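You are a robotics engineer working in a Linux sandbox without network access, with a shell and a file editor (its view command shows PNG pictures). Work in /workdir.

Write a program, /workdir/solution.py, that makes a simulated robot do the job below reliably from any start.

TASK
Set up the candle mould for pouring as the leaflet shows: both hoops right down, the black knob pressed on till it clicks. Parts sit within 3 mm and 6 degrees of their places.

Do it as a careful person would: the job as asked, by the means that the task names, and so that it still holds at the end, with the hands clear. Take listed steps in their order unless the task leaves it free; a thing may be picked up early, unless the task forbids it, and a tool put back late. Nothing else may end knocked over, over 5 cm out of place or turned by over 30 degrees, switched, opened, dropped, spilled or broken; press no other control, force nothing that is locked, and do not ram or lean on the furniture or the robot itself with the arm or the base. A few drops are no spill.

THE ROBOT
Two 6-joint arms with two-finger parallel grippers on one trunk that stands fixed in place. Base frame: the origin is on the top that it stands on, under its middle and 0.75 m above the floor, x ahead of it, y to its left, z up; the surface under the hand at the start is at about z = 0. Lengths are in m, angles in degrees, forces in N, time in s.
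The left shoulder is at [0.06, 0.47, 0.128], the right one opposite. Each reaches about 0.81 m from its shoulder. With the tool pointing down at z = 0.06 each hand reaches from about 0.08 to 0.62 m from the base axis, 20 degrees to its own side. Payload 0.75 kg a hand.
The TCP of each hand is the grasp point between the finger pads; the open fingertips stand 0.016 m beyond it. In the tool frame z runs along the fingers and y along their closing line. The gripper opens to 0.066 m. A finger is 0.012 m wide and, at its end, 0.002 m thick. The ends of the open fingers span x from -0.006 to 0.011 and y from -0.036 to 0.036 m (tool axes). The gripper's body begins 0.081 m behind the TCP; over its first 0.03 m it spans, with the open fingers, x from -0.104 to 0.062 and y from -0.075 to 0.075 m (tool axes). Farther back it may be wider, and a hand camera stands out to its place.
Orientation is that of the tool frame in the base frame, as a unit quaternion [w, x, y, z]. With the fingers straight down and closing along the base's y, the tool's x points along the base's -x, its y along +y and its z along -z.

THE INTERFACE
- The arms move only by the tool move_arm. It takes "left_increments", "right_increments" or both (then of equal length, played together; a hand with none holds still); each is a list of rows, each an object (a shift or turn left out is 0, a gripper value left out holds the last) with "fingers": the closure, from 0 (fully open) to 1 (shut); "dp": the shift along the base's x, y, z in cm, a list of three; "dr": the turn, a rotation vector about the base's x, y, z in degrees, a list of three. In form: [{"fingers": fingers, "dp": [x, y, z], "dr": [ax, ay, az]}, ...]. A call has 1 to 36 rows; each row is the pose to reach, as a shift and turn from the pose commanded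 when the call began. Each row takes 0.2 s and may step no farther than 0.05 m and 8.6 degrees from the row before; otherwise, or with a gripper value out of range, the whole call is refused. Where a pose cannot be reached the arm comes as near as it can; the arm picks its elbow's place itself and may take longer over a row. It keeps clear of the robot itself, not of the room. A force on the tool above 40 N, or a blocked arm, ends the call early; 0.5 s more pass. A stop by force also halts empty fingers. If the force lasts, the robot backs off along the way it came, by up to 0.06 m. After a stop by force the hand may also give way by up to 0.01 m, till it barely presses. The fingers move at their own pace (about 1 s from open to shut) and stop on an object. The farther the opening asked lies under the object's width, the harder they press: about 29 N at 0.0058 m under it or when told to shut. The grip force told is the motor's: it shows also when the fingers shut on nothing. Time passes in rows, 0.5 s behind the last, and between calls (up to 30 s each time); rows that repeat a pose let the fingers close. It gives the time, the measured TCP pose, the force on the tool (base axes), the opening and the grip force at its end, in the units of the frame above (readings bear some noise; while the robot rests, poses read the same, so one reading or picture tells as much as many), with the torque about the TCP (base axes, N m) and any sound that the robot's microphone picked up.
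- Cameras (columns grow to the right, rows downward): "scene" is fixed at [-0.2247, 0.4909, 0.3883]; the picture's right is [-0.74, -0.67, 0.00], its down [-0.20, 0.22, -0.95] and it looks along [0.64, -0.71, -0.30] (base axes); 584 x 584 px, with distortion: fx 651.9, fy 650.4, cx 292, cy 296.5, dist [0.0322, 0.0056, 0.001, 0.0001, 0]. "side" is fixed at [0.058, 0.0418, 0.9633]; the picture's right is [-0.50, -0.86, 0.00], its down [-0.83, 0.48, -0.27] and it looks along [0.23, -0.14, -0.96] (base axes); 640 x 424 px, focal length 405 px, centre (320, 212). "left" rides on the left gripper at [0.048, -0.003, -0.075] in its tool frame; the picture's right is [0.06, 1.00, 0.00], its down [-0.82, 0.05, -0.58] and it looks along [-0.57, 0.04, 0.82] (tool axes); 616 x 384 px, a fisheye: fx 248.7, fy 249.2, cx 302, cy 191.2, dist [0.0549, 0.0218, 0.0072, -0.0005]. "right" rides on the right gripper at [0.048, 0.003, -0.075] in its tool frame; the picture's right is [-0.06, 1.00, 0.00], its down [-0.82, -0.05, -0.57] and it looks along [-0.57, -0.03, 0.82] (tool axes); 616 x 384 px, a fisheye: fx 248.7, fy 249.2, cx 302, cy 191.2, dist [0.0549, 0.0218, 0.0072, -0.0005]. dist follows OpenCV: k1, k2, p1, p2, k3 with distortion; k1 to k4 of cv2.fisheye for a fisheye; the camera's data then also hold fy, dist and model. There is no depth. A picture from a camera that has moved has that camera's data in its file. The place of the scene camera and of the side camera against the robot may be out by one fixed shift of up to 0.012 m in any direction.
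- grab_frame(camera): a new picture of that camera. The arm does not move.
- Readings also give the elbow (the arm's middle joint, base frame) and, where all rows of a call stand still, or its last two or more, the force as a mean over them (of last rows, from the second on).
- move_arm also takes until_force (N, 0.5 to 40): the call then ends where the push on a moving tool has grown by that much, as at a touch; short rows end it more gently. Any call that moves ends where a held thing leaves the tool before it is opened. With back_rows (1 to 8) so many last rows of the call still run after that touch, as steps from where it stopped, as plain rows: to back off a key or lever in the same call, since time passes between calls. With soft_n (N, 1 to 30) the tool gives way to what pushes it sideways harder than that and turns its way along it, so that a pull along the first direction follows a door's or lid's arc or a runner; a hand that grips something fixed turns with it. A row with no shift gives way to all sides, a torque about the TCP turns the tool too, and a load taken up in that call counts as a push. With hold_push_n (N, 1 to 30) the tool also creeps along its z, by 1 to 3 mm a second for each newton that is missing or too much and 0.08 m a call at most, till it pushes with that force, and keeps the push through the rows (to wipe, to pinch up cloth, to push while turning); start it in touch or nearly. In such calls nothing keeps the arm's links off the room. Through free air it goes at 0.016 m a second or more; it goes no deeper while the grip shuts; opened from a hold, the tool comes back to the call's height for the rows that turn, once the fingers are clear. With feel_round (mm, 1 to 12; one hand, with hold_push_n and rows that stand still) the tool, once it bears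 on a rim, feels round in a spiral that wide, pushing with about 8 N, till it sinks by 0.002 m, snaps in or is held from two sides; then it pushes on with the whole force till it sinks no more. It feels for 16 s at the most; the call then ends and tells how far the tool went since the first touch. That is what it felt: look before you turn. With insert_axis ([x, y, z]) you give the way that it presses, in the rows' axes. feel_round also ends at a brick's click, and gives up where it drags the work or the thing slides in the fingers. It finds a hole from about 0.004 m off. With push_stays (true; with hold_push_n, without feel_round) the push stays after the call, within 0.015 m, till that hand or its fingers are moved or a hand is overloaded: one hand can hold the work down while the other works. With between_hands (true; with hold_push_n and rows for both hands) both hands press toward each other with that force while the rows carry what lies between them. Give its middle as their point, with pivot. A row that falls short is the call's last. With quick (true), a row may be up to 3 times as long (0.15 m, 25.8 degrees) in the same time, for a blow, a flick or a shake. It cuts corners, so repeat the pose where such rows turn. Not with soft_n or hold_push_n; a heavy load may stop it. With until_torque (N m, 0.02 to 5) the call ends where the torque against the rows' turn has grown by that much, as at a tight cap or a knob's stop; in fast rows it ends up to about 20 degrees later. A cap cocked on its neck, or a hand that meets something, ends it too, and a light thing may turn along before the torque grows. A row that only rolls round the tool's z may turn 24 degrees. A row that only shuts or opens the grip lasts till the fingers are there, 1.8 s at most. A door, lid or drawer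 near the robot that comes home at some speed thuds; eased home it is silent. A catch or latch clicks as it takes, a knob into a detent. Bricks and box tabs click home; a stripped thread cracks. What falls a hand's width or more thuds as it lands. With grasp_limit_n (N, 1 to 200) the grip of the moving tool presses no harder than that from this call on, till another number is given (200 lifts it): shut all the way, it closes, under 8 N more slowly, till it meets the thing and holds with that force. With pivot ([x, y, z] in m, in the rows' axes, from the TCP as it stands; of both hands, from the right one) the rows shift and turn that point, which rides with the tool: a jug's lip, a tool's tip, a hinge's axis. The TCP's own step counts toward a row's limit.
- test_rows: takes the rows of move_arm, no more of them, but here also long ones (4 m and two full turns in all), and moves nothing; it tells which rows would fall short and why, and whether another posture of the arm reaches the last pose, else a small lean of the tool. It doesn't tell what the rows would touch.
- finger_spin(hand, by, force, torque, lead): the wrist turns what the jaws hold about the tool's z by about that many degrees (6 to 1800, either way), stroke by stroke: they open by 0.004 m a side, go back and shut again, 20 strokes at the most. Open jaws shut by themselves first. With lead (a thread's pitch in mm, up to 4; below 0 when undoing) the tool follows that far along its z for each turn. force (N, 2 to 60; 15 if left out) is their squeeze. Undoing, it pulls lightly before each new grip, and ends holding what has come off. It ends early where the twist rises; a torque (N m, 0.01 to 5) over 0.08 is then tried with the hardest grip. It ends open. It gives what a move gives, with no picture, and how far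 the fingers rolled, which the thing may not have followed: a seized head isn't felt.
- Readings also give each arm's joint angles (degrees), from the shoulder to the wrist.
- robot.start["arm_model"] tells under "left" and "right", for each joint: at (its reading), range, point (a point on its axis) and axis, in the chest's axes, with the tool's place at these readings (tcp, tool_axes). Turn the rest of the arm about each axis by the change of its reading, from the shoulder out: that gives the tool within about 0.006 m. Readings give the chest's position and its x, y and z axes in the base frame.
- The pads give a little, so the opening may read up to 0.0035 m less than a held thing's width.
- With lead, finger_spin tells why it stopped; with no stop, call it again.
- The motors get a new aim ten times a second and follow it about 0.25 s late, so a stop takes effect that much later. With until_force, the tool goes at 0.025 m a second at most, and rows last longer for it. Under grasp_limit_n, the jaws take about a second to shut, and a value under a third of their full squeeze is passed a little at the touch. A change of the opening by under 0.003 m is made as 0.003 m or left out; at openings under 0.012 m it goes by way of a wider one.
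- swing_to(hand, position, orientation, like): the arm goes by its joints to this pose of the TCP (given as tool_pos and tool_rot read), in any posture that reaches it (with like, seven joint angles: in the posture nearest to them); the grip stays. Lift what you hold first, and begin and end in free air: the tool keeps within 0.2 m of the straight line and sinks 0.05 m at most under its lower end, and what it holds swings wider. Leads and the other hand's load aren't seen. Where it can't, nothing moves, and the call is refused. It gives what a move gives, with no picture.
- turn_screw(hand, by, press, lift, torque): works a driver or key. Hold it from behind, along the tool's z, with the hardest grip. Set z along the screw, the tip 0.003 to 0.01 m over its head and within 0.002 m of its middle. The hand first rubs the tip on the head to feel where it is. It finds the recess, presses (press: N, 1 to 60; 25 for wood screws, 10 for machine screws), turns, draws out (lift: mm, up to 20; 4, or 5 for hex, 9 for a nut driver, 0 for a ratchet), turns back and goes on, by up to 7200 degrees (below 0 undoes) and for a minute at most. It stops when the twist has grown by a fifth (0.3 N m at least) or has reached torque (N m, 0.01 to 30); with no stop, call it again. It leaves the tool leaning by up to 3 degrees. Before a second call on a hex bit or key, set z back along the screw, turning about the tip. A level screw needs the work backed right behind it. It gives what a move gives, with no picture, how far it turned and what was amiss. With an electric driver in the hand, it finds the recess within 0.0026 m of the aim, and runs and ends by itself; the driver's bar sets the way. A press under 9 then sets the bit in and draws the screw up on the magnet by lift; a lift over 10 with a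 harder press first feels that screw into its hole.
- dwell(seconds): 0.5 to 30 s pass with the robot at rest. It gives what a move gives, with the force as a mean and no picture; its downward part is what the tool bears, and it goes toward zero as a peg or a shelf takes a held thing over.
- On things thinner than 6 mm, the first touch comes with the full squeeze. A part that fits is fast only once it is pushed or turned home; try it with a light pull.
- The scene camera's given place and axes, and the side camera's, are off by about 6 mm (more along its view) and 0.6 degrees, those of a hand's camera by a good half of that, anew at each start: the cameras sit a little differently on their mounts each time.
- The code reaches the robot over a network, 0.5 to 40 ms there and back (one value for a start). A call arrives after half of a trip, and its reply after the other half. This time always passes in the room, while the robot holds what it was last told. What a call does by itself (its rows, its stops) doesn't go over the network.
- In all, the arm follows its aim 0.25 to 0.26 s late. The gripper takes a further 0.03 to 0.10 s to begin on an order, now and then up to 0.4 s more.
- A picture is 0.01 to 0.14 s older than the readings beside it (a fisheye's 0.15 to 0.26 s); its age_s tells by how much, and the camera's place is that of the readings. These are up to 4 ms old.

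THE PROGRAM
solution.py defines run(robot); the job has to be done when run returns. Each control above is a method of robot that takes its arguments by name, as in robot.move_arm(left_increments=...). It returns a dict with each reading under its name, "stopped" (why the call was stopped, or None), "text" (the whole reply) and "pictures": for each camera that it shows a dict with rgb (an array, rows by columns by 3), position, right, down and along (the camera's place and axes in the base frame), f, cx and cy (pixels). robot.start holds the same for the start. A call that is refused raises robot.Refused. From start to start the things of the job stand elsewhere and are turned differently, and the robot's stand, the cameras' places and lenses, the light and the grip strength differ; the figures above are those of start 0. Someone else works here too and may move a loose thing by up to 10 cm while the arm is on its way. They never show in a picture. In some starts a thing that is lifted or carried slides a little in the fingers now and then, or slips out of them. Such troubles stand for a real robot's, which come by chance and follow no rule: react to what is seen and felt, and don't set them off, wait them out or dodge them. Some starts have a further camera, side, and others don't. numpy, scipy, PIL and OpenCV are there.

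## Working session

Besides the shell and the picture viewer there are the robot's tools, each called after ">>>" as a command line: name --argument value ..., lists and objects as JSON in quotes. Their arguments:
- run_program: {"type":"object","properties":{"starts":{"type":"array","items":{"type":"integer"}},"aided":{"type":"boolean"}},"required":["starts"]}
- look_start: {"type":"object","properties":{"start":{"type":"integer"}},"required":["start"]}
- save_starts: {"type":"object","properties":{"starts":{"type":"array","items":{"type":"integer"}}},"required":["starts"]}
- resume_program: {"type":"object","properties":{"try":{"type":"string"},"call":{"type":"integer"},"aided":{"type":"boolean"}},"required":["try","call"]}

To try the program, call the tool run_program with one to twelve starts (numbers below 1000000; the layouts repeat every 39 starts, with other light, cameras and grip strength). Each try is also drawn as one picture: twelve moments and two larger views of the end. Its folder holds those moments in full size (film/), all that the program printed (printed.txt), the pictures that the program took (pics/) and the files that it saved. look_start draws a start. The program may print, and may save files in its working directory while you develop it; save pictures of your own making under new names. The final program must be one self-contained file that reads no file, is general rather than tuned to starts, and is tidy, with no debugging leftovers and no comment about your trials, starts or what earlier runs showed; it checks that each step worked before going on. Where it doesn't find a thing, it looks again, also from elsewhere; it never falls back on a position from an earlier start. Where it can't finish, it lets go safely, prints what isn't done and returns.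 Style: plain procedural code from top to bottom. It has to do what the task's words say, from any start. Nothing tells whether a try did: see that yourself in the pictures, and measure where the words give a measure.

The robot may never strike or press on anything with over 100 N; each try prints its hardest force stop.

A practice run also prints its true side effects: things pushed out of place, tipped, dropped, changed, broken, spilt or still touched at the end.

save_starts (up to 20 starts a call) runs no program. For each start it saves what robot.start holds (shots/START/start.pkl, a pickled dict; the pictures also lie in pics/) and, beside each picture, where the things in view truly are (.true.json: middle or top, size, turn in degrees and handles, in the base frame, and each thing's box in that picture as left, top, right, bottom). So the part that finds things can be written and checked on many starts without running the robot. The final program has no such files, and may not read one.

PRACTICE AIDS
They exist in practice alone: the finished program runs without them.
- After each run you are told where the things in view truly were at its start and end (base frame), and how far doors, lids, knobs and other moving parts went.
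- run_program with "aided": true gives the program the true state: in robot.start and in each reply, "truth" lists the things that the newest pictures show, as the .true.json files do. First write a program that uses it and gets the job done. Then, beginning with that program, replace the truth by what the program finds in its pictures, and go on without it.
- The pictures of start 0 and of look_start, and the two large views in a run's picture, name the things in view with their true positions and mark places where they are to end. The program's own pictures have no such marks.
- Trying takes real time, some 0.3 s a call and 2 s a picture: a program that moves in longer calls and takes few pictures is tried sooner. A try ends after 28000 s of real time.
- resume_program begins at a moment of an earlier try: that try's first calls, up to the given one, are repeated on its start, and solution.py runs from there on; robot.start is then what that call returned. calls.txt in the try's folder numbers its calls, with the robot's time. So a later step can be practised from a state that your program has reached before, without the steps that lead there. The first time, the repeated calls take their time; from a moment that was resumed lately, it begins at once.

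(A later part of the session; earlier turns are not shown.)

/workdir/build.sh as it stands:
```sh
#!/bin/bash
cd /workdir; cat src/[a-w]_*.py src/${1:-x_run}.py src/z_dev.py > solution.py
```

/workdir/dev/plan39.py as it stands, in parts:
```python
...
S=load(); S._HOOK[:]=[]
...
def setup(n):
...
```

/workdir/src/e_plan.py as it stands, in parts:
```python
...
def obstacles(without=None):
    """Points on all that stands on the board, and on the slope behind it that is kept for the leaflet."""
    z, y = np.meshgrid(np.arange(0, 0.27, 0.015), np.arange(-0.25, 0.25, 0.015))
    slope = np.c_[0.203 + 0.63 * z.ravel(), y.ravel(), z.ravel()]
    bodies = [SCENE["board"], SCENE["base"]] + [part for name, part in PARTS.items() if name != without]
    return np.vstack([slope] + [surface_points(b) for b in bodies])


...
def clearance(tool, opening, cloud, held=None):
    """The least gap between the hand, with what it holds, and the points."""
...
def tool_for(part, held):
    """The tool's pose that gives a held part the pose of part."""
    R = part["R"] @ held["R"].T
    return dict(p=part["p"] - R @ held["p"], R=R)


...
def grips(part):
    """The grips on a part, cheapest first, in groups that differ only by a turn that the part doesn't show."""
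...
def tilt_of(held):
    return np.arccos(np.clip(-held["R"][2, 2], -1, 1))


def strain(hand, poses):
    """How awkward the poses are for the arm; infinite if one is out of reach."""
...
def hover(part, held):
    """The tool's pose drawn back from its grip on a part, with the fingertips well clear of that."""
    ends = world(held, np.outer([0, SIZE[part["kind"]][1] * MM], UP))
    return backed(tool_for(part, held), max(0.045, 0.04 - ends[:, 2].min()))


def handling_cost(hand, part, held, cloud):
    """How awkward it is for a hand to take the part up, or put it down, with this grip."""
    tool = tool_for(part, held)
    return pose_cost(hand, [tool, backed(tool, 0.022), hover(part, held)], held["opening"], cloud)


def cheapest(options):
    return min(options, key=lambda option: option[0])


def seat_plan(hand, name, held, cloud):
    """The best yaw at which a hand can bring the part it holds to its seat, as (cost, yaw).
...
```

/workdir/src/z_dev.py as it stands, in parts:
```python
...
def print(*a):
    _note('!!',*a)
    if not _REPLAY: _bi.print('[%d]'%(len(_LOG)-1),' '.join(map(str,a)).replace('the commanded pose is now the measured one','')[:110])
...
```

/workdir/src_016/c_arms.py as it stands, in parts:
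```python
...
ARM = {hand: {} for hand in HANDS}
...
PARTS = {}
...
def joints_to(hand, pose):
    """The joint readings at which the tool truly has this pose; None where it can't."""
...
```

```bash
cd /workdir/dev; cat rp.py ed.py t10.py t17.py show.py collect.py; cat > t18.py <<'E'
from plan39 import *
for n in map(int,sys.argv[1:]):
    setup(n); part=S.PARTS['pin']; cloud=S.obstacles('pin')
    print(n,'foot',(part['p']*1e3).round(),'axis',part['R'][:,2].round(2),'shoulders',[(S.ARM[h]['errors'][6:9]*1e3).round() for h in S.HANDS])
    print('  others',{k:(v['p'][:2]*1e3).round().tolist() for k,v in S.PARTS.items()})
    for group in S.grips(part):
        g=group[0]
        if g['opening']<0.03 or S.tilt_of(g)<0.4: continue
        row='  tilt %2.0f z %3.0f gc %.1f'%(np.degrees(S.tilt_of(g)),g['pinch'][2]*1e3,g['cost'])
        for h in S.HANDS:
            cost,held=S.cheapest((S.handling_cost(h,part,held,cloud),held) for held in group)
            tool=S.tool_for(part,held); q=S.joints_to(h,tool)
            row+=' | %s %.1f'%(h,cost)
            if cost<np.inf: row+=' strain %.1f gap %.1f q %s'%(S.strain(h,[tool,S.hover(part,held)]),1e3*S.clearance(tool,held['opening'],cloud),np.degrees(q).round())
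            row+=' seat %.1f'%S.seat_plan(h,'pin',held,cloud)[0]
        print(row)
E
OMP_NUM_THREADS=1 python3 t18.py 14 22 32
```

```text
import pickle,sys,os,numpy as np,cv2,importlib.util
from PIL import Image
np.set_printoptions(precision=2,suppress=True,linewidth=200)
os.environ['REPLAY']='1'
def load(path='/workdir/solution.py'):
    sp=importlib.util.spec_from_file_location('sol',path); m=importlib.util.module_from_spec(sp); sp.loader.exec_module(m); return m
class End(BaseException): pass
class Fake:
    Refused=type('Refused',(Exception,),{})
    def __init__(s,run): s.L=pickle.load(open(f'/workdir/runs/{run}/log.pkl','rb')); s.start=s.L[0][2]; s.i=0
    def __getattr__(s,n):
        def call(**k):
            s.i+=1
            if s.i>=len(s.L) or s.L[s.i][0]!=n: print('replay ends at',s.i,n); raise End()
            return s.L[s.i][2]
        return call
def draw(cam,sets,s=2,box=None,gamma=0.8,text=''):
    x0,y0,x1,y1=box or (0,0,616,384)
    im=(255*(np.clip(cam['img'][y0:y1,x0:x1],0,255)/255.)**gamma).astype(np.uint8)
    im=cv2.resize(im,None,fx=s,fy=s,interpolation=cv2.INTER_CUBIC)
    for uv,col in sets:
        for u,v in uv:
            if abs(u)<2000 and abs(v)<2000: cv2.circle(im,(int(((u-x0+.5)*s-.5)*16),int(((v-y0+.5)*s-.5)*16)),10,col,-1,cv2.LINE_AA,4)
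    cv2.putText(im,text,(4,14),0,.5,(255,255,0),1,cv2.LINE_AA)
    return im
def tile(ims,cols,out='/workdir/pics/m.png'):
    w=max(i.shape[1] for i in ims);h=max(i.shape[0] for i in ims)
    W=np.zeros((h*((len(ims)+cols-1)//cols),w*min(cols,len(ims)),3),np.uint8)
    for k,im in enumerate(ims): W[(k//cols)*h:(k//cols)*h+im.shape[0],(k%cols)*w:(k%cols)*w+im.shape[1]]=im if im.ndim==3 else im[...,None]
    Image.fromarray(W).save(out)
def sub(path, a, b, n=1):
    path='/workdir/src/'+path; s=open(path).read(); assert s.count(a)>=1, (path,a); assert n is None or s.count(a)==n, (path,a,s.count(a)); open(path,'w').write(s.replace(a,b))
def fn(path, name, new, upto=None):
    """replace top-level function name (through upto) by new text"""
    import re
    path='/workdir/src/'+path; s=open(path).read(); i=s.index('def '+name+'('); k=s.index('def '+upto+'(') if upto else i
    m=re.search(r'\n\n\n(?=\S)',s[k:]); j=k+m.end() if m else len(s)
    open(path,'w').write(s[:i]+(new.strip('\n')+'\n\n\n' if new.strip() else '')+s[j:])
from rp import *
import json,time
S=load(); ims=[]
NAME={'pin':'wick pin','half':'mould half','red':'large hoop','blue':'small hoop','collar':'pouring collar','bar':'centring bar','knob':'wick knob'}
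def truth(n):
    T=[]
    for f in sorted(os.listdir(f'/workdir/shots/{n%39}/pics')):
        if f.endswith('.true.json'):
            for t in json.load(open(f'/workdir/shots/{n%39}/pics/'+f))['things']:
                if not any(u['name']==t['name'] and u['centre']==t['centre'] for u in T): T.append(t)
    b=np.array([t['centre'] for t in T if t['name']=='mould base'][0])*[1,1,0]
    return [dict(t,p=np.array(t['centre'])-b-(0.0115*S.rz(np.radians(t['yaw']))[:,0] if t['name']=='mould half' else 0)) for t in T]
if __name__=='__main__':
  for run in sys.argv[1:]:
    F=Fake(run); S.wake(F); cams=S.get_bearings(F); T=truth(int(run.split('start')[1]))
    m=cams[0]['img'][cams[0]['green']>.9]; print(run,np.median(m,0),np.median(m,0)/np.median(m,0).mean())
    S._HOOK[:]=[lambda tag,*a: ims.append((np.clip(a[1],0,1)*255).astype(np.uint8)[::-1,::-1]) if tag=='plan' and run==sys.argv[1] else 0]
    for kind in NAME:
        out=''
        for sc,b in S.candidates(cams,kind,4 if kind=='half' else 3):
            f=S.fit_standing(cams,b); t=min((t for t in T if t['name']==NAME[kind]),key=lambda t:S.norm(t['p'][:2]-f['p'][:2]))
            d=(f['p']-t['p'])[:2]*1e3
            out+=f" | {sc:.2f} fit {f['fit']:.2f}/{f['support']:.0f} "+(f"{d[0]:.1f},{d[1]:.1f}" if S.norm(d)<15 else 'FALSE')+(f" yaw {(np.degrees(np.arctan2(f['R'][1,0],f['R'][0,0]))-t['yaw']+90)%180-90:.1f}" if kind in('half','bar') and S.norm(d)<15 else '')
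        print(f'{kind:7}',out)
  tile(ims,3)
"""t17.py RUN:name[:pic,pic]  -> run find() and list the candidates"""
from collect import *
import time
S=load(); ims=[]
def hook(tag,*a):
    if tag=='candidate': p=a[2]; print('   floor %.0f lean %.0f score %.2f fit %.2f/%.0f'%(a[3]*1e3,a[4],a[1],p['fit'],p['support']),(S.middle(p)*1e3).round(),p['R'][:,2]) if p['fit']>.25 else 0
S._HOOK[:]=[hook]
for a in sys.argv[1:]:
    run,name,*pics=a.split(':'); D=collect(run); name=name.replace('_',' ')
    if pics:
        pics=list(map(int,pics[0].split(','))); state(S,D['looks'][pics[0]]); cams=[full(S,D,D['looks'][p]['cam'],p) for p in pics]
    else:
        cams=survey(S,D); S.PARTS.clear(); S.SCENE.update(board=S.body(S.BOARD),base=S.body(S.BASE))
        for h in S.HANDS: S.ARM[h]['holds']=None
    t=time.time(); print(a); ok=S.find(cams,name); print('  ->',ok,'%.1fs'%(time.time()-t))
    if ok:
        b=S.PARTS[name]; cam=S.watching(cams,S.middle(b))[0]; u,v=S.project(cam,S.middle(b)).astype(int); u=np.clip(u,100,516); v=np.clip(v,90,294)
        ims.append(draw(cam,[(S.seen_edges(cam,b,S.surroundings(None,name))['uv'],(255,0,255))],2.2,(u-100,v-90,u+100,v+90),text=a[4:]))
if ims: tile(ims,4)
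"""show.py RUN:pic,pic ... [z] [raw]"""
from collect import *
S=load(); ims=[]
for a in sys.argv[1:]:
    if ':' not in a: continue
    run,pics=a.split(':'); D=collect(run)
    for p in map(int,pics.split(',')):
        es=[e for e in D['events'] if e['pic']==p]; sets=[]
        if es:
            e=es[-1]; state(S,e); cam=full(S,D,e['cam'],p)
            if 'raw' not in sys.argv: sets=[(S.seen_edges(cam,e['part'],S.surroundings(cam,e['part'].get('name')))['uv'],(255,0,255)),(S.seen_edges(cam,S.body(S.BOARD+S.BASE),S.things(cam))['uv'],(0,255,255))]
        else: cam=dict(img=D['rgb'][p-1].astype(np.float32))
        ims.append(draw(cam,sets,2.2 if 'z' in sys.argv else 1,(175,0,435,220) if 'z' in sys.argv else None,text=f'{run[4:]} {p}'))
tile(ims,3)
"""Replay runs with their own solution.py and store every picture with the state at that time."""
from rp import *
import copy,io,contextlib
def collect(run):
    out=f'/workdir/runs/{run}/cams.pkl'
    if os.path.exists(out): return pickle.load(open(out,'rb'))
    S=load(f'/workdir/runs/{run}/solution.py'); D=dict(events=[],survey=None)
    def slim(cam): return {k:v for k,v in cam.items() if k not in('img','green','looks','grain','free')}
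    def hook(tag,*a):
        if tag in('fit','held','judge'): D['events'].append(dict(tag=tag,pic=S._npic(),cam=slim(a[0]),part=a[1],was=a[2],PARTS=dict(S.PARTS),SCENE=dict(S.SCENE),holds={h:S.ARM[h]['holds'] for h in S.HANDS}))
    D['looks']={}; lk=S.look
    def l(robot,hand):
        c=lk(robot,hand); D['looks'][S._npic()]=dict(cam=slim(c),PARTS=dict(S.PARTS),SCENE=dict(S.SCENE),holds={h:S.ARM[h]['holds'] for h in S.HANDS}); return c
    S.look=l
    gb=S.get_bearings
    def g(robot):
        c=gb(robot); D['survey']=[slim(x) for x in c]; return c
    S.get_bearings=g; S._HOOK.append(hook); F=Fake(run)
    with contextlib.redirect_stdout(io.StringIO()):
        try: S.run(F)
        except End: pass
    D['rgb']=[list(r['pictures'].values())[0]['rgb'] for n,k,r in F.L if n=='grab_frame']
    pickle.dump(D,open(out,'wb')); return D
def full(S,D,cam,pic):
    img=S.blur(D['rgb'][pic-1],0.6); return dict(cam,img=img,green=S.greenness(img))
def survey(S,D): return [full(S,D,c,i+1) for i,c in enumerate(D['survey'])]
def state(S,e):
    S.PARTS.clear(); S.PARTS.update(e['PARTS']); S.SCENE.update(e['SCENE'])
    for h in S.HANDS: S.ARM[h]['holds']=e['holds'][h]
if __name__=='__main__':
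    from multiprocessing import Pool
    def f(r): collect(r); return r
    with Pool(2) as p: print(p.map(f,sys.argv[1:]))
14 foot [ 20. 154.  28.] axis [-0.99  0.02 -0.1 ] shoulders [array([-305.,  585.,  128.]), array([-305., -355.,  128.])]
  others {'pin': [20.0, 154.0], 'first half': [-108.0, 3.0], 'second half': [-89.0, 229.0], 'large hoop': [-133.0, -106.0], 'small hoop': [-44.0, -174.0], 'collar': [157.0, -109.0], 'bar': [64.0, -318.0], 'knob': [48.0, 316.0]}
  tilt 30 z  82 gc 1.0 | left inf seat 2.4 | right inf seat 0.0
  tilt 40 z  72 gc 1.4 | left inf seat 2.0 | right inf seat 0.9
  tilt 50 z  56 gc 1.7 | left inf seat 3.3 | right inf seat 1.2
  tilt 60 z  50 gc 2.1 | left inf seat 4.4 | right inf seat 1.5
  tilt 70 z  50 gc 2.4 | left inf seat 5.0 | right inf seat 2.1
  tilt 60 z  35 gc 2.6 | left inf seat 4.4 | right inf seat 1.5
  tilt 80 z  50 gc 2.8 | left inf seat inf | right inf seat inf
  tilt 70 z  35 gc 2.9 | left inf seat inf | right inf seat inf
  tilt 60 z  64 gc 3.1 | left inf seat 4.5 | right inf seat 1.5
  tilt 80 z  35 gc 3.3 | left 5.2 strain 0.5 gap 2.5 q [-65.  43.  65.  21.  80. 112.] seat inf | right 5.0 strain 0.4 gap 2.5 q [  64.   38.   73.  -10.   49. -109.] seat inf
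  tilt 70 z  64 gc 3.4 | left inf seat 4.9 | right inf seat 2.1
  tilt 80 z  64 gc 3.8 | left inf seat 6.2 | right inf seat 3.8
22 foot [107. 132.  21.] axis [0.92 0.02 0.39] shoulders [array([-305.,  585.,  128.]), array([-305., -355.,  128.])]
  others {'pin': [107.0, 132.0], 'first half': [-125.0, 146.0], 'second half': [-112.0, 65.0], 'large hoop': [-122.0, -82.0], 'small hoop': [-92.0, -199.0], 'collar': [121.0, 2.0], 'bar': [92.0, -300.0], 'knob': [-4.0, 283.0]}
  tilt 30 z  82 gc 1.0 | left inf seat 2.4 | right inf seat 0.0
  tilt 40 z  72 gc 1.4 | left inf seat 2.5 | right inf seat 0.9
  tilt 50 z  56 gc 1.7 | left inf seat 3.4 | right inf seat 1.2
  tilt 60 z  50 gc 2.1 | left inf seat 4.4 | right inf seat 1.7
  tilt 70 z  50 gc 2.4 | left inf seat 5.0 | right inf seat 3.0
  tilt 60 z  35 gc 2.6 | left inf seat 4.4 | right inf seat 2.5
  tilt 80 z  50 gc 2.8 | left 0.3 strain 0.2 gap 15.8 q [-40.  47.  57. -20.  50. -23.] seat inf | right 1.0 strain 0.4 gap 10.7 q [42. 54. 42. 18. 57. 26.] seat inf
  tilt 70 z  35 gc 2.9 | left 2.6 strain 0.3 gap 4.8 q [-38.  52.  47. -24.  64. -21.] seat inf | right inf seat inf
  tilt 60 z  64 gc 3.1 | left inf seat 4.5 | right inf seat 1.5
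  tilt 80 z  35 gc 3.3 | left 0.1 strain 0.0 gap 35.0 q [-45.  51.  46.  -2.  63. -41.] seat inf | right 0.2 strain 0.2 gap 19.4 q [43. 51. 49. 19. 53. 25.] seat inf
  tilt 70 z  64 gc 3.4 | left inf seat 4.9 | right inf seat 2.1
  tilt 80 z  64 gc 3.8 | left 0.8 strain 0.2 gap 11.1 q [-39.  49.  52. -19.  53. -23.] seat 6.2 | right 2.2 strain 0.9 gap 7.5 q [41. 58. 34. 18. 61. 26.] seat 3.7
32 foot [91. 85. 28.] axis [ 0.04 -0.99 -0.1 ] shoulders [array([-305.,  585.,  128.]), array([-305., -355.,  128.])]
  others {'pin': [91.0, 85.0], 'first half': [-27.0, 330.0], 'second half': [-140.0, 44.0], 'large hoop': [-131.0, -65.0], 'small hoop': [-107.0, -151.0], 'collar': [75.0, -113.0], 'bar': [95.0, -258.0], 'knob': [119.0, 254.0]}
  tilt 30 z  82 gc 1.0 | left inf seat 2.4 | right inf seat 0.0
  tilt 40 z  72 gc 1.4 | left inf seat 2.2 | right inf seat 0.9
  tilt 50 z  56 gc 1.7 | left inf seat 3.3 | right inf seat 1.2
  tilt 60 z  50 gc 2.1 | left inf seat 4.4 | right inf seat 1.5
  tilt 70 z  50 gc 2.4 | left inf seat 5.0 | right 1.4 strain 0.8 gap 10.7 q [ 33.  46.  62.  31.  74. 114.] seat 6.8
  tilt 60 z  35 gc 2.6 | left inf seat 4.4 | right inf seat 3.3
  tilt 80 z  50 gc 2.8 | left inf seat inf | right 1.2 strain 0.6 gap 11.4 q [ 36.  50.  52.  22.  83. 121.] seat inf
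  tilt 70 z  35 gc 2.9 | left inf seat inf | right 1.4 strain 0.8 gap 10.6 q [ 35.  47.  59.  31.  75. 116.] seat inf
  tilt 60 z  64 gc 3.1 | left inf seat 4.5 | right inf seat 1.5
  tilt 80 z  35 gc 3.3 | left inf seat inf | right 1.5 strain 0.5 gap 8.5 q [ 41.  41.  67.  14.  63. 123.] seat inf
  tilt 70 z  64 gc 3.4 | left inf seat 4.9 | right 1.7 strain 0.7 gap 8.4 q [ 35.  35.  81.  27.  53. 108.] seat 2.1
  tilt 80 z  64 gc 3.8 | left inf seat 6.2 | right 0.9 strain 0.6 gap 13.4 q [ 35.  48.  56.  22.  81. 119.] seat 13.2
```

```bash
cd /workdir; ./build.sh; python3 -c "import ast;ast.parse(open('solution.py').read())"
```

```text
(no output)
```

>>> run_program --starts '[22,32,38,45,37]'

```text
start 22: the program ran to its end; ended at 487 s after 219 calls; force stops 0; side effects: none; picture: runs/018_start22/film.png
truly, at the start (base frame, m): wick pin middle [0.544, 0.019, 0.051], turned -93.0 degrees; mould half middle [0.263, -0.045, 0.059], turned 28.0 degrees; mould half middle [0.243, 0.042, 0.059], turned 73.0 degrees; large hoop middle [0.243, -0.197, 0.017], turned 145.0 degrees; small hoop middle [0.273, -0.314, 0.017], turned -19.0 degrees; pouring collar middle [0.486, -0.113, 0.023], turned -61.0 degrees; centring bar middle [0.457, -0.415, 0.016], turned -83.0 degrees; wick knob middle [0.361, 0.168, 0.02], turned -149.0 degrees; mould base middle [0.365, -0.115, 0.022], turned -90.0 degrees; mould kit board middle [0.385, -0.115, 0.011], turned -90.0 degrees; mould leaflet middle [0.67, -0.115, 0.133], turned -90.0 degrees
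truly, at the end (base frame, m): wick pin middle [0.365, -0.115, 0.093], turned -12.0 degrees; mould half middle [0.365, -0.126, 0.075], turned -91.0 degrees; mould half middle [0.365, -0.103, 0.075], turned 89.0 degrees; large hoop middle [0.365, -0.114, 0.043], turned 117.0 degrees; small hoop middle [0.366, -0.114, 0.095], turned -2.0 degrees; pouring collar middle [0.365, -0.115, 0.127], turned -16.0 degrees; centring bar middle [0.365, -0.115, 0.148], turned -90.0 degrees; wick knob middle [0.365, -0.115, 0.168], turned -164.0 degrees; tea towel middle [0.421, 0.5, 0.003], its own corners [[0.536, 0.667, 0.001], [0.531, 0.665, 0.003], [0.532, 0.659, 0.004], [0.532, 0.654, 0.006]], 26% lying open

start 32: the program ran to its end; ended at 560 s after 249 calls; force stops 0; side effects: none; picture: runs/018_start32/film.png
truly, at the start (base frame, m): wick pin middle [0.459, -0.108, 0.02], turned 29.0 degrees; mould half middle [0.235, -0.066, 0.059], turned 27.0 degrees; mould half middle [0.335, 0.204, 0.059], turned -103.0 degrees; large hoop middle [0.234, -0.18, 0.017], turned 104.0 degrees; small hoop middle [0.258, -0.266, 0.017], turned 33.0 degrees; pouring collar middle [0.44, -0.228, 0.023], turned -114.0 degrees; centring bar middle [0.46, -0.373, 0.016], turned -38.0 degrees; wick knob middle [0.484, 0.139, 0.02], turned 156.0 degrees; mould base middle [0.365, -0.115, 0.022], turned -90.0 degrees; mould kit board middle [0.385, -0.115, 0.011], turned -90.0 degrees; mould leaflet middle [0.67, -0.115, 0.133], turned -90.0 degrees; ball finial middle [0.46, -0.16, 0.672], turned -90.0 degrees
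truly, at the end (base frame, m): wick pin middle [0.365, -0.114, 0.093], turned 178.0 degrees; mould half middle [0.365, -0.126, 0.075], turned -90.0 degrees; mould half middle [0.365, -0.103, 0.075], turned 90.0 degrees; large hoop middle [0.365, -0.115, 0.043], turned 58.0 degrees; small hoop middle [0.365, -0.115, 0.095], turned 34.0 degrees; pouring collar middle [0.366, -0.115, 0.127], turned -128.0 degrees; centring bar middle [0.365, -0.114, 0.148], turned 90.0 degrees; wick knob middle [0.365, -0.114, 0.168], turned 96.0 degrees; tea towel middle [0.421, 0.5, 0.003], its own corners [[0.536, 0.667, 0.001], [0.531, 0.665, 0.003], [0.532, 0.659, 0.004], [0.532, 0.654, 0.006]], 26% lying open

start 38: the program ran to its end; ended at 588 s after 261 calls; force stops 0; side effects: none; picture: runs/018_start38/film.png
truly, at the start (base frame, m): wick pin middle [0.437, 0.104, 0.087], turned 81.0 degrees; mould half middle [0.233, 0.118, 0.059], turned -156.0 degrees; mould half middle [0.233, 0.049, 0.059], turned -140.0 degrees; large hoop middle [0.279, -0.243, 0.017], turned -168.0 degrees; small hoop middle [0.262, -0.326, 0.017], turned 117.0 degrees; pouring collar middle [0.438, -0.265, 0.023], turned -128.0 degrees; centring bar middle [0.384, -0.366, 0.02], turned 50.0 degrees; wick knob middle [0.465, 0.209, 0.02], turned -80.0 degrees; tea towel middle [0.421, 0.5, 0.003], its own corners [[0.536, 0.667, 0.001], [0.531, 0.665, 0.003], [0.532, 0.659, 0.004], [0.532, 0.654, 0.006]], 26% lying open; mould base middle [0.365, -0.115, 0.022], turned -90.0 degrees; mould kit board middle [0.385, -0.115, 0.011], turned -90.0 degrees; ball finial middle [0.46, -0.16, 0.672], turned -90.0 degrees; pillar candle middle [0.46, -0.08, 0.695],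 turned -90.0 degrees
truly, at the end (base frame, m): wick pin middle [0.365, -0.115, 0.093], turned -178.0 degrees; mould half middle [0.365, -0.104, 0.075], turned 90.0 degrees; mould half middle [0.365, -0.127, 0.075], turned -91.0 degrees; large hoop middle [0.366, -0.115, 0.043], turned 177.0 degrees; small hoop middle [0.365, -0.115, 0.095], turned 125.0 degrees; pouring collar middle [0.366, -0.114, 0.127], turned -113.0 degrees; centring bar middle [0.394, -0.35, 0.016], turned 78.0 degrees; wick knob middle [0.465, 0.209, 0.02], turned -80.0 degrees; tea towel middle [0.421, 0.5, 0.003], its own corners [[0.536, 0.667, 0.001], [0.531, 0.665, 0.003], [0.532, 0.659, 0.004], [0.532, 0.654, 0.006]], 26% lying open
[59] first half: the right arm was stopped: stopped in row 24 (right hand): the held thing left the tool; 
[221] bar: the right arm was stopped: stopped in row 5 (right hand): the held thing left the tool; 
[228] bar: neither hand can get at it
[232] bar: neither hand can get at it
[236] bar: neither hand can get at it
[240] bar: neither hand can get at it
[244] bar: neither hand can get at it
[248] bar: neither hand can get at it
[252] bar: neither hand can get at it
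[256] bar: neither hand can get at it
[260] bar: neither hand can get at it
[260] Not done: bar

start 45: the program ran to its end; ended at 500 s after 232 calls; force stops 0; side effects: none; picture: runs/018_start45/film.png
truly, at the start (base frame, m): wick pin middle [0.521, 0.016, 0.087], turned 25.0 degrees; mould half middle [0.318, 0.17, 0.059], turned 142.0 degrees; mould half middle [0.233, 0.002, 0.059], turned -101.0 degrees; large hoop middle [0.237, -0.302, 0.017], turned 91.0 degrees; small hoop middle [0.314, -0.362, 0.017], turned 179.0 degrees; pouring collar middle [0.51, -0.229, 0.023], turned -155.0 degrees; centring bar middle [0.408, -0.423, 0.016], turned 145.0 degrees; wick knob middle [0.413, 0.146, 0.02], turned -54.0 degrees; mould base middle [0.365, -0.115, 0.022], turned -90.0 degrees; mould kit board middle [0.385, -0.115, 0.011], turned -90.0 degrees; mould leaflet middle [0.67, -0.115, 0.133], turned -90.0 degrees
truly, at the end (base frame, m): wick pin middle [0.366, -0.114, 0.093], turned 43.0 degrees; mould half middle [0.365, -0.103, 0.075], turned 90.0 degrees; mould half middle [0.365, -0.126, 0.075], turned -90.0 degrees; large hoop middle [0.365, -0.115, 0.043], turned 92.0 degrees; small hoop middle [0.365, -0.115, 0.095], turned -166.0 degrees; pouring collar middle [0.365, -0.116, 0.127], turned -110.0 degrees; centring bar middle [0.366, -0.115, 0.148], turned -90.0 degrees; wick knob middle [0.366, -0.114, 0.168], turned -100.0 degrees; tea towel middle [0.421, 0.5, 0.003], its own corners [[0.536, 0.667, 0.001], [0.531, 0.665, 0.003], [0.532, 0.659, 0.004], [0.532, 0.654, 0.006]], 26% lying open

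start 37: the program ran to its end; ended at 518 s after 236 calls; force stops 0; side effects: none; picture: runs/018_start37/film.png
truly, at the start (base frame, m): wick pin middle [0.362, -0.024, 0.087], turned 100.0 degrees; mould half middle [0.229, 0.077, 0.059], turned 121.0 degrees; mould half middle [0.278, 0.149, 0.059], turned 87.0 degrees; large hoop middle [0.248, -0.179, 0.017], turned 83.0 degrees; small hoop middle [0.322, -0.296, 0.017], turned 138.0 degrees; pouring collar middle [0.484, -0.064, 0.023], turned 61.0 degrees; centring bar middle [0.442, -0.36, 0.016], turned 88.0 degrees; wick knob middle [0.358, 0.158, 0.02], turned 14.0 degrees; mould base middle [0.365, -0.115, 0.022], turned -90.0 degrees; mould kit board middle [0.385, -0.115, 0.011], turned -90.0 degrees; mould leaflet middle [0.67, -0.115, 0.133], turned -90.0 degrees
truly, at the end (base frame, m): wick pin middle [0.365, -0.115, 0.093], turned 86.0 degrees; mould half middle [0.365, -0.127, 0.075], turned -90.0 degrees; mould half middle [0.365, -0.104, 0.075], turned 90.0 degrees; large hoop middle [0.365, -0.115, 0.043], turned 35.0 degrees; small hoop middle [0.365, -0.115, 0.095], turned 154.0 degrees; pouring collar middle [0.366, -0.115, 0.127], turned 58.0 degrees; centring bar middle [0.365, -0.115, 0.148], turned -91.0 degrees; wick knob middle [0.365, -0.115, 0.168], turned -16.0 degrees; tea towel middle [0.422, 0.5, 0.003], its own corners [[0.536, 0.667, 0.001], [0.531, 0.665, 0.003], [0.532, 0.658, 0.004], [0.532, 0.654, 0.006]], 26% lying open
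```

```bash
cd /workdir/runs; head -40 018_start22/notes.txt | cut -c1-170; echo; head -60 018_start32/notes.txt | cut -c1-170; echo; grep -n -A40 "== bar" 018_start38/notes.txt | head -60 | cut -c1-170
```

```text
== pin (call 25, pic 11)
  take pin 9.60 right tilt 80 open 34 pinch (0.0 0.0 64.0) (107.8 132.3 20.8)
  fit pic12 pin 0.43/56 (107.7 131.5 20.8) moved (-0.1 -0.9 -0.0) (-0.1 -0.1 0.3)
  fit pic13 pin 0.51/180 (107.8 132.7 20.6) moved (0.1 1.2 -0.2) (0.2 0.0 -0.4)
  settle 2 (-0.7 1.4 -3.0)
  shut 4.8
== pin (call 35, pic 13)
  held pic14 pin 0.54/174 at (2.8 -2.1 40.6) change (0.2 0.1 -1.8) (-0.0 0.2 -0.0)
  settle 5 (-0.3 -0.1 0.4)
  foot dip (-0.1 -0.2 21.6) [-0.8, 0.2, 0.1]
  foot 12.5 (1.2 0.3 15.2) [1.8, 0.8, 1.4]
== pin (call 47, pic 14)
  judge pic15 pin 0.45/109 (-0.2 0.3 15.8) moved (-0.2 0.3 0.8) (-0.2 0.2 0.0)
== first half (call 50, pic 15)
  take first half 0.55 right tilt 0 open 56 pinch (8.0 0.0 90.0) (-112.4 64.4 9.2)
  fit pic16 first half 0.52/125 (-112.9 64.1 8.3) moved (-0.5 -0.3 -0.9) (0.0 0.3 1.6)
  fit pic17 first half 0.51/151 (-113.2 63.6 8.5) moved (-0.3 -0.4 0.2) (-0.3 0.3 -0.5)
  settle 2 (1.2 -0.6 -0.9)
  shut 40.6
== first half (call 60, pic 17)
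  held pic18 first half 0.47/141 at (-1.3 -57.1 46.7) change (0.7 0.0 -0.8) (-0.0 0.5 -0.5)
  held pic19 first half 0.47/139 at (-0.4 -9.0 43.6) change (-0.0 -0.2 0.2) (0.1 -0.0 0.3)
  settle 3 (0.0 -0.5 -0.0)
  foot 30 (-0.5 0.5 30.5) [-0.5, -0.9, 0.0]
  foot 22.5 (-0.8 0.4 24.7) [-1.6, -1.9, -0.8]
== first half (call 72, pic 19)
  judge pic20 first half 0.58/93 (0.1 0.7 25.7) moved (0.1 0.4 0.7) (-0.3 -0.3 1.6)
== second half (call 74, pic 20)
  take second half 0.45 right tilt 0 open 56 pinch (8.0 0.0 90.0) (-125.4 146.4 9.1)
  fit pic21 second half 0.65/168 (-125.0 146.3 7.9) moved (0.4 -0.2 -1.2) (-0.1 0.0 1.3)
  fit pic22 second half 0.64/246 (-125.1 146.5 8.5) moved (-0.1 0.3 0.6) (0.1 0.0 -0.5)
  settle 0 (0.3 -0.6 1.3)
  shut 39.8
== second half (call 80, pic 22)
  held pic23 second half 0.65/230 at (-1.2 52.4 43.6) change (0.2 -0.2 -0.8) (0.1 0.8 0.3)
  held pic24 second half 0.51/156 at (-2.3 7.8 43.7) change (0.3 -0.1 -0.1) (-0.1 0.3 -0.4)
  base 0.39/98 (-0.6 -0.5 -0.0)
  settle 1 (0.3 -0.1 -0.1)
  foot 30 (-0.8 -0.3 31.4) [-2.0, -2.7, -1.0]
  foot 22.5 (0.2 1.2 24.6) [3.3, 3.5, 0.3]

== pin (call 25, pic 11)
  take pin 6.21 right tilt 60 open 34 pinch (0.0 0.0 50.0) (90.1 83.0 27.2)
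  fit pic12 pin 0.29/79 (92.5 83.6 27.2) moved (2.3 0.5 0.0) (0.1 0.1 -1.4)
  fit pic13 pin 0.28/126 (91.7 83.6 27.3) moved (-0.7 0.0 0.1) (0.4 -0.0 0.9)
  settle 0 (-0.2 0.8 0.4)
  shut 4.8
== pin (call 32, pic 13)
  held pic14 pin 0.60/241 at (1.5 0.8 40.4) change (1.0 -0.1 -0.8) (0.1 3.0 -0.3)
  settle 7 (-0.3 0.6 0.4)
  foot dip (1.0 -0.6 24.2) [8.7, 5.6, 1.9]
  held pic15 pin 0.64/256 at (-0.2 -1.0 29.9) change (-0.0 -0.1 -0.4) (0.0 0.2 -0.1)
  settle 7 (-0.6 0.2 -1.0)
  foot dip (1.2 -1.0 20.7) [3.8, 2.3, -1.5]
  foot 12.5 (1.5 0.2 15.7) [6.3, 4.1, 2.3]
== pin (call 57, pic 15)
  judge pic16 pin 0.53/129 (-0.2 -0.0 15.1) moved (-0.6 0.0 0.1) (-0.3 0.5 0.0)
== first half (call 60, pic 16)
  take first half 0.54 right tilt 0 open 56 pinch (8.0 0.0 90.0) (-140.4 44.5 8.8)
  fit pic17 first half 0.45/109 (-141.0 43.6 8.0) moved (-0.6 -0.9 -0.7) (-0.0 0.4 1.1)
  fit pic18 first half 0.46/144 (-140.9 43.4 8.6) moved (0.1 -0.1 0.6) (-0.2 0.2 0.0)
  settle 2 (0.9 0.3 0.2)
  shut 40.5
== first half (call 69, pic 18)
  held pic19 first half 0.54/160 at (0.1 -55.3 47.7) change (0.7 0.1 -0.1) (-0.1 0.6 -0.3)
  held pic20 first half 0.49/147 at (-2.0 -8.2 44.4) change (-0.2 -0.4 0.1) (0.3 -0.1 0.4)
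  settle 4 (-0.4 -0.6 -0.0)
  foot 30 (-0.6 -0.1 29.5) [-0.4, -1.0, -3.0]
  foot 22.5 (0.4 0.2 24.8) [2.0, 2.9, 2.9]
== first half (call 82, pic 20)
  judge pic21 first half 0.63/101 (0.2 0.4 24.6) moved (-0.1 0.5 -0.4) (-0.5 0.2 1.6)
== second half (call 84, pic 21)
  take second half 3.10 left tilt 0 open 56 pinch (8.0 0.0 90.0) (-26.8 330.9 9.0)
  fit pic22 second half 0.64/163 (-26.6 329.9 7.9) moved (0.2 -1.0 -1.1) (-0.1 0.0 0.4)
  fit pic23 second half 0.69/264 (-26.7 329.9 9.1) moved (-0.1 0.0 1.2) (0.1 0.0 0.7)
  settle 1 (0.8 -0.3 -0.2)
  shut 39.8
== second half (call 92, pic 23)
  held pic24 second half 0.62/220 at (-118.5 120.5 26.4) change (0.5 0.7 -0.0) (-0.4 0.4 -0.8)
  settle 1 (-0.5 1.2 -0.5)
  foot put (-120.0 120.5 9.2) [-1.3, 3.8, -1.3]
== second half (call 99, pic 24)
  take second half 0.24 right tilt 0 open 56 pinch (8.0 0.0 90.0) (-120.0 120.5 9.0)
  fit pic25 second half 0.57/143 (-120.6 119.9 6.9) moved (-0.5 -0.7 -2.1) (-0.0 -0.1 0.1)
  fit pic26 second half 0.58/203 (-120.9 119.4 7.7) moved (-0.3 -0.4 0.8) (-0.2 0.2 -0.5)
  settle 1 (0.5 0.0 -1.1)
  shut 39.8
== second half (call 107, pic 26)
  held pic27 second half 0.68/244 at (-0.2 56.4 47.2) change (-0.6 -0.2 -0.8) (0.2 -0.2 -0.2)
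  held pic28 second half 0.54/187 at (0.2 8.9 43.2) change (-0.3 -0.1 0.4) (0.0 -0.0 0.2)
  base 0.43/102 (-0.4 -0.6 -0.0)
  settle 2 (0.3 -0.2 -0.8)
  foot 30 (-0.3 -0.4 29.0) [1.4, 1.9, -0.5]
  foot 22.5 (-1.0 1.3 24.7) [2.8, 2.9, 2.8]
== second half (call 118, pic 28)
  judge pic29 second half 0.59/107 (-0.6 0.0 25.7) moved (-0.2 0.6 0.7) (0.1 -0.3 3.0)
== large hoop (call 120, pic 29)
  take large hoop 0.05 right tilt 0 open 66 pinch (0.0 0.0 14.0) (-131.1 -65.4 11.5)
  fit pic30 large hoop 0.67/255 (-130.8 -65.3 9.8) moved (0.3 0.0 -1.7) (0.0 0.0 -0.0)
  fit pic31 large hoop 0.76/414 (-131.0 -66.3 9.8) moved (-0.2 -0.9 0.0) (0.0 -0.0 -0.0)
  settle 2 (0.4 -0.8 0.1)

121:== bar (call 214, pic 50)
122-  take bar 0.15 right tilt 0 open 30 pinch (0.0 0.0 10.0) (20.7 -251.1 12.2)
123-  fit pic51 bar 0.63/119 (21.0 -250.8 12.0) moved (0.3 0.3 -0.2) (-0.1 -0.2 0.0)
124-  fit pic52 bar 0.58/152 (21.0 -250.2 12.7) moved (0.0 0.6 0.7) (1.1 -1.0 0.1)
125-  settle 0 (0.2 -0.0 1.4)
126-  shut 14.9
127:== bar (call 220, pic 52)
128-  call 221 ['stopped in row 5 (right hand): the held thing left the tool; the commanded pose is now the measured one']
129-!! bar: the right arm was stopped: stopped in row 5 (right hand): the held thing left the tool; the commanded pose is now the measured one
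130:== bar (call 224, pic 52)
131:== bar (call 228, pic 54)
132-  take bar inf None None (29.7 -235.4 7.5)
133-!! bar: neither hand can get at it
134:== bar (call 228, pic 54)
135:== bar (call 232, pic 56)
136-  take bar inf None None (29.2 -234.9 7.5)
137-!! bar: neither hand can get at it
138:== bar (call 232, pic 56)
139:== bar (call 236, pic 58)
140-  take bar inf None None (29.7 -234.6 6.2)
141-!! bar: neither hand can get at it
142:== bar (call 236, pic 58)
143:== bar (call 240, pic 60)
144-  take bar inf None None (29.4 -234.7 6.8)
145-!! bar: neither hand can get at it
146:== bar (call 240, pic 60)
147:== bar (call 244, pic 62)
148-  take bar inf None None (29.3 -234.7 6.9)
149-!! bar: neither hand can get at it
150:== bar (call 244, pic 62)
151:== bar (call 248, pic 64)
152-  take bar inf None None (29.4 -234.6 5.9)
153-!! bar: neither hand can get at it
154:== bar (call 248, pic 64)
155:== bar (call 252, pic 66)
156-  take bar inf None None (28.9 -234.7 8.4)
157-!! bar: neither hand can get at it
158:== bar (call 252, pic 66)
159:== bar (call 256, pic 68)
160-  take bar inf None None (28.9 -234.7 8.7)
161-!! bar: neither hand can get at it
162:== bar (call 256, pic 68)
163:== bar (call 260, pic 70)
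164-  take bar inf None None (28.9 -235.5 7.4)
165-!! bar: neither hand can get at it
166-!! Not done: bar
167-cpu 38 s, calls 261, pictures 70
```

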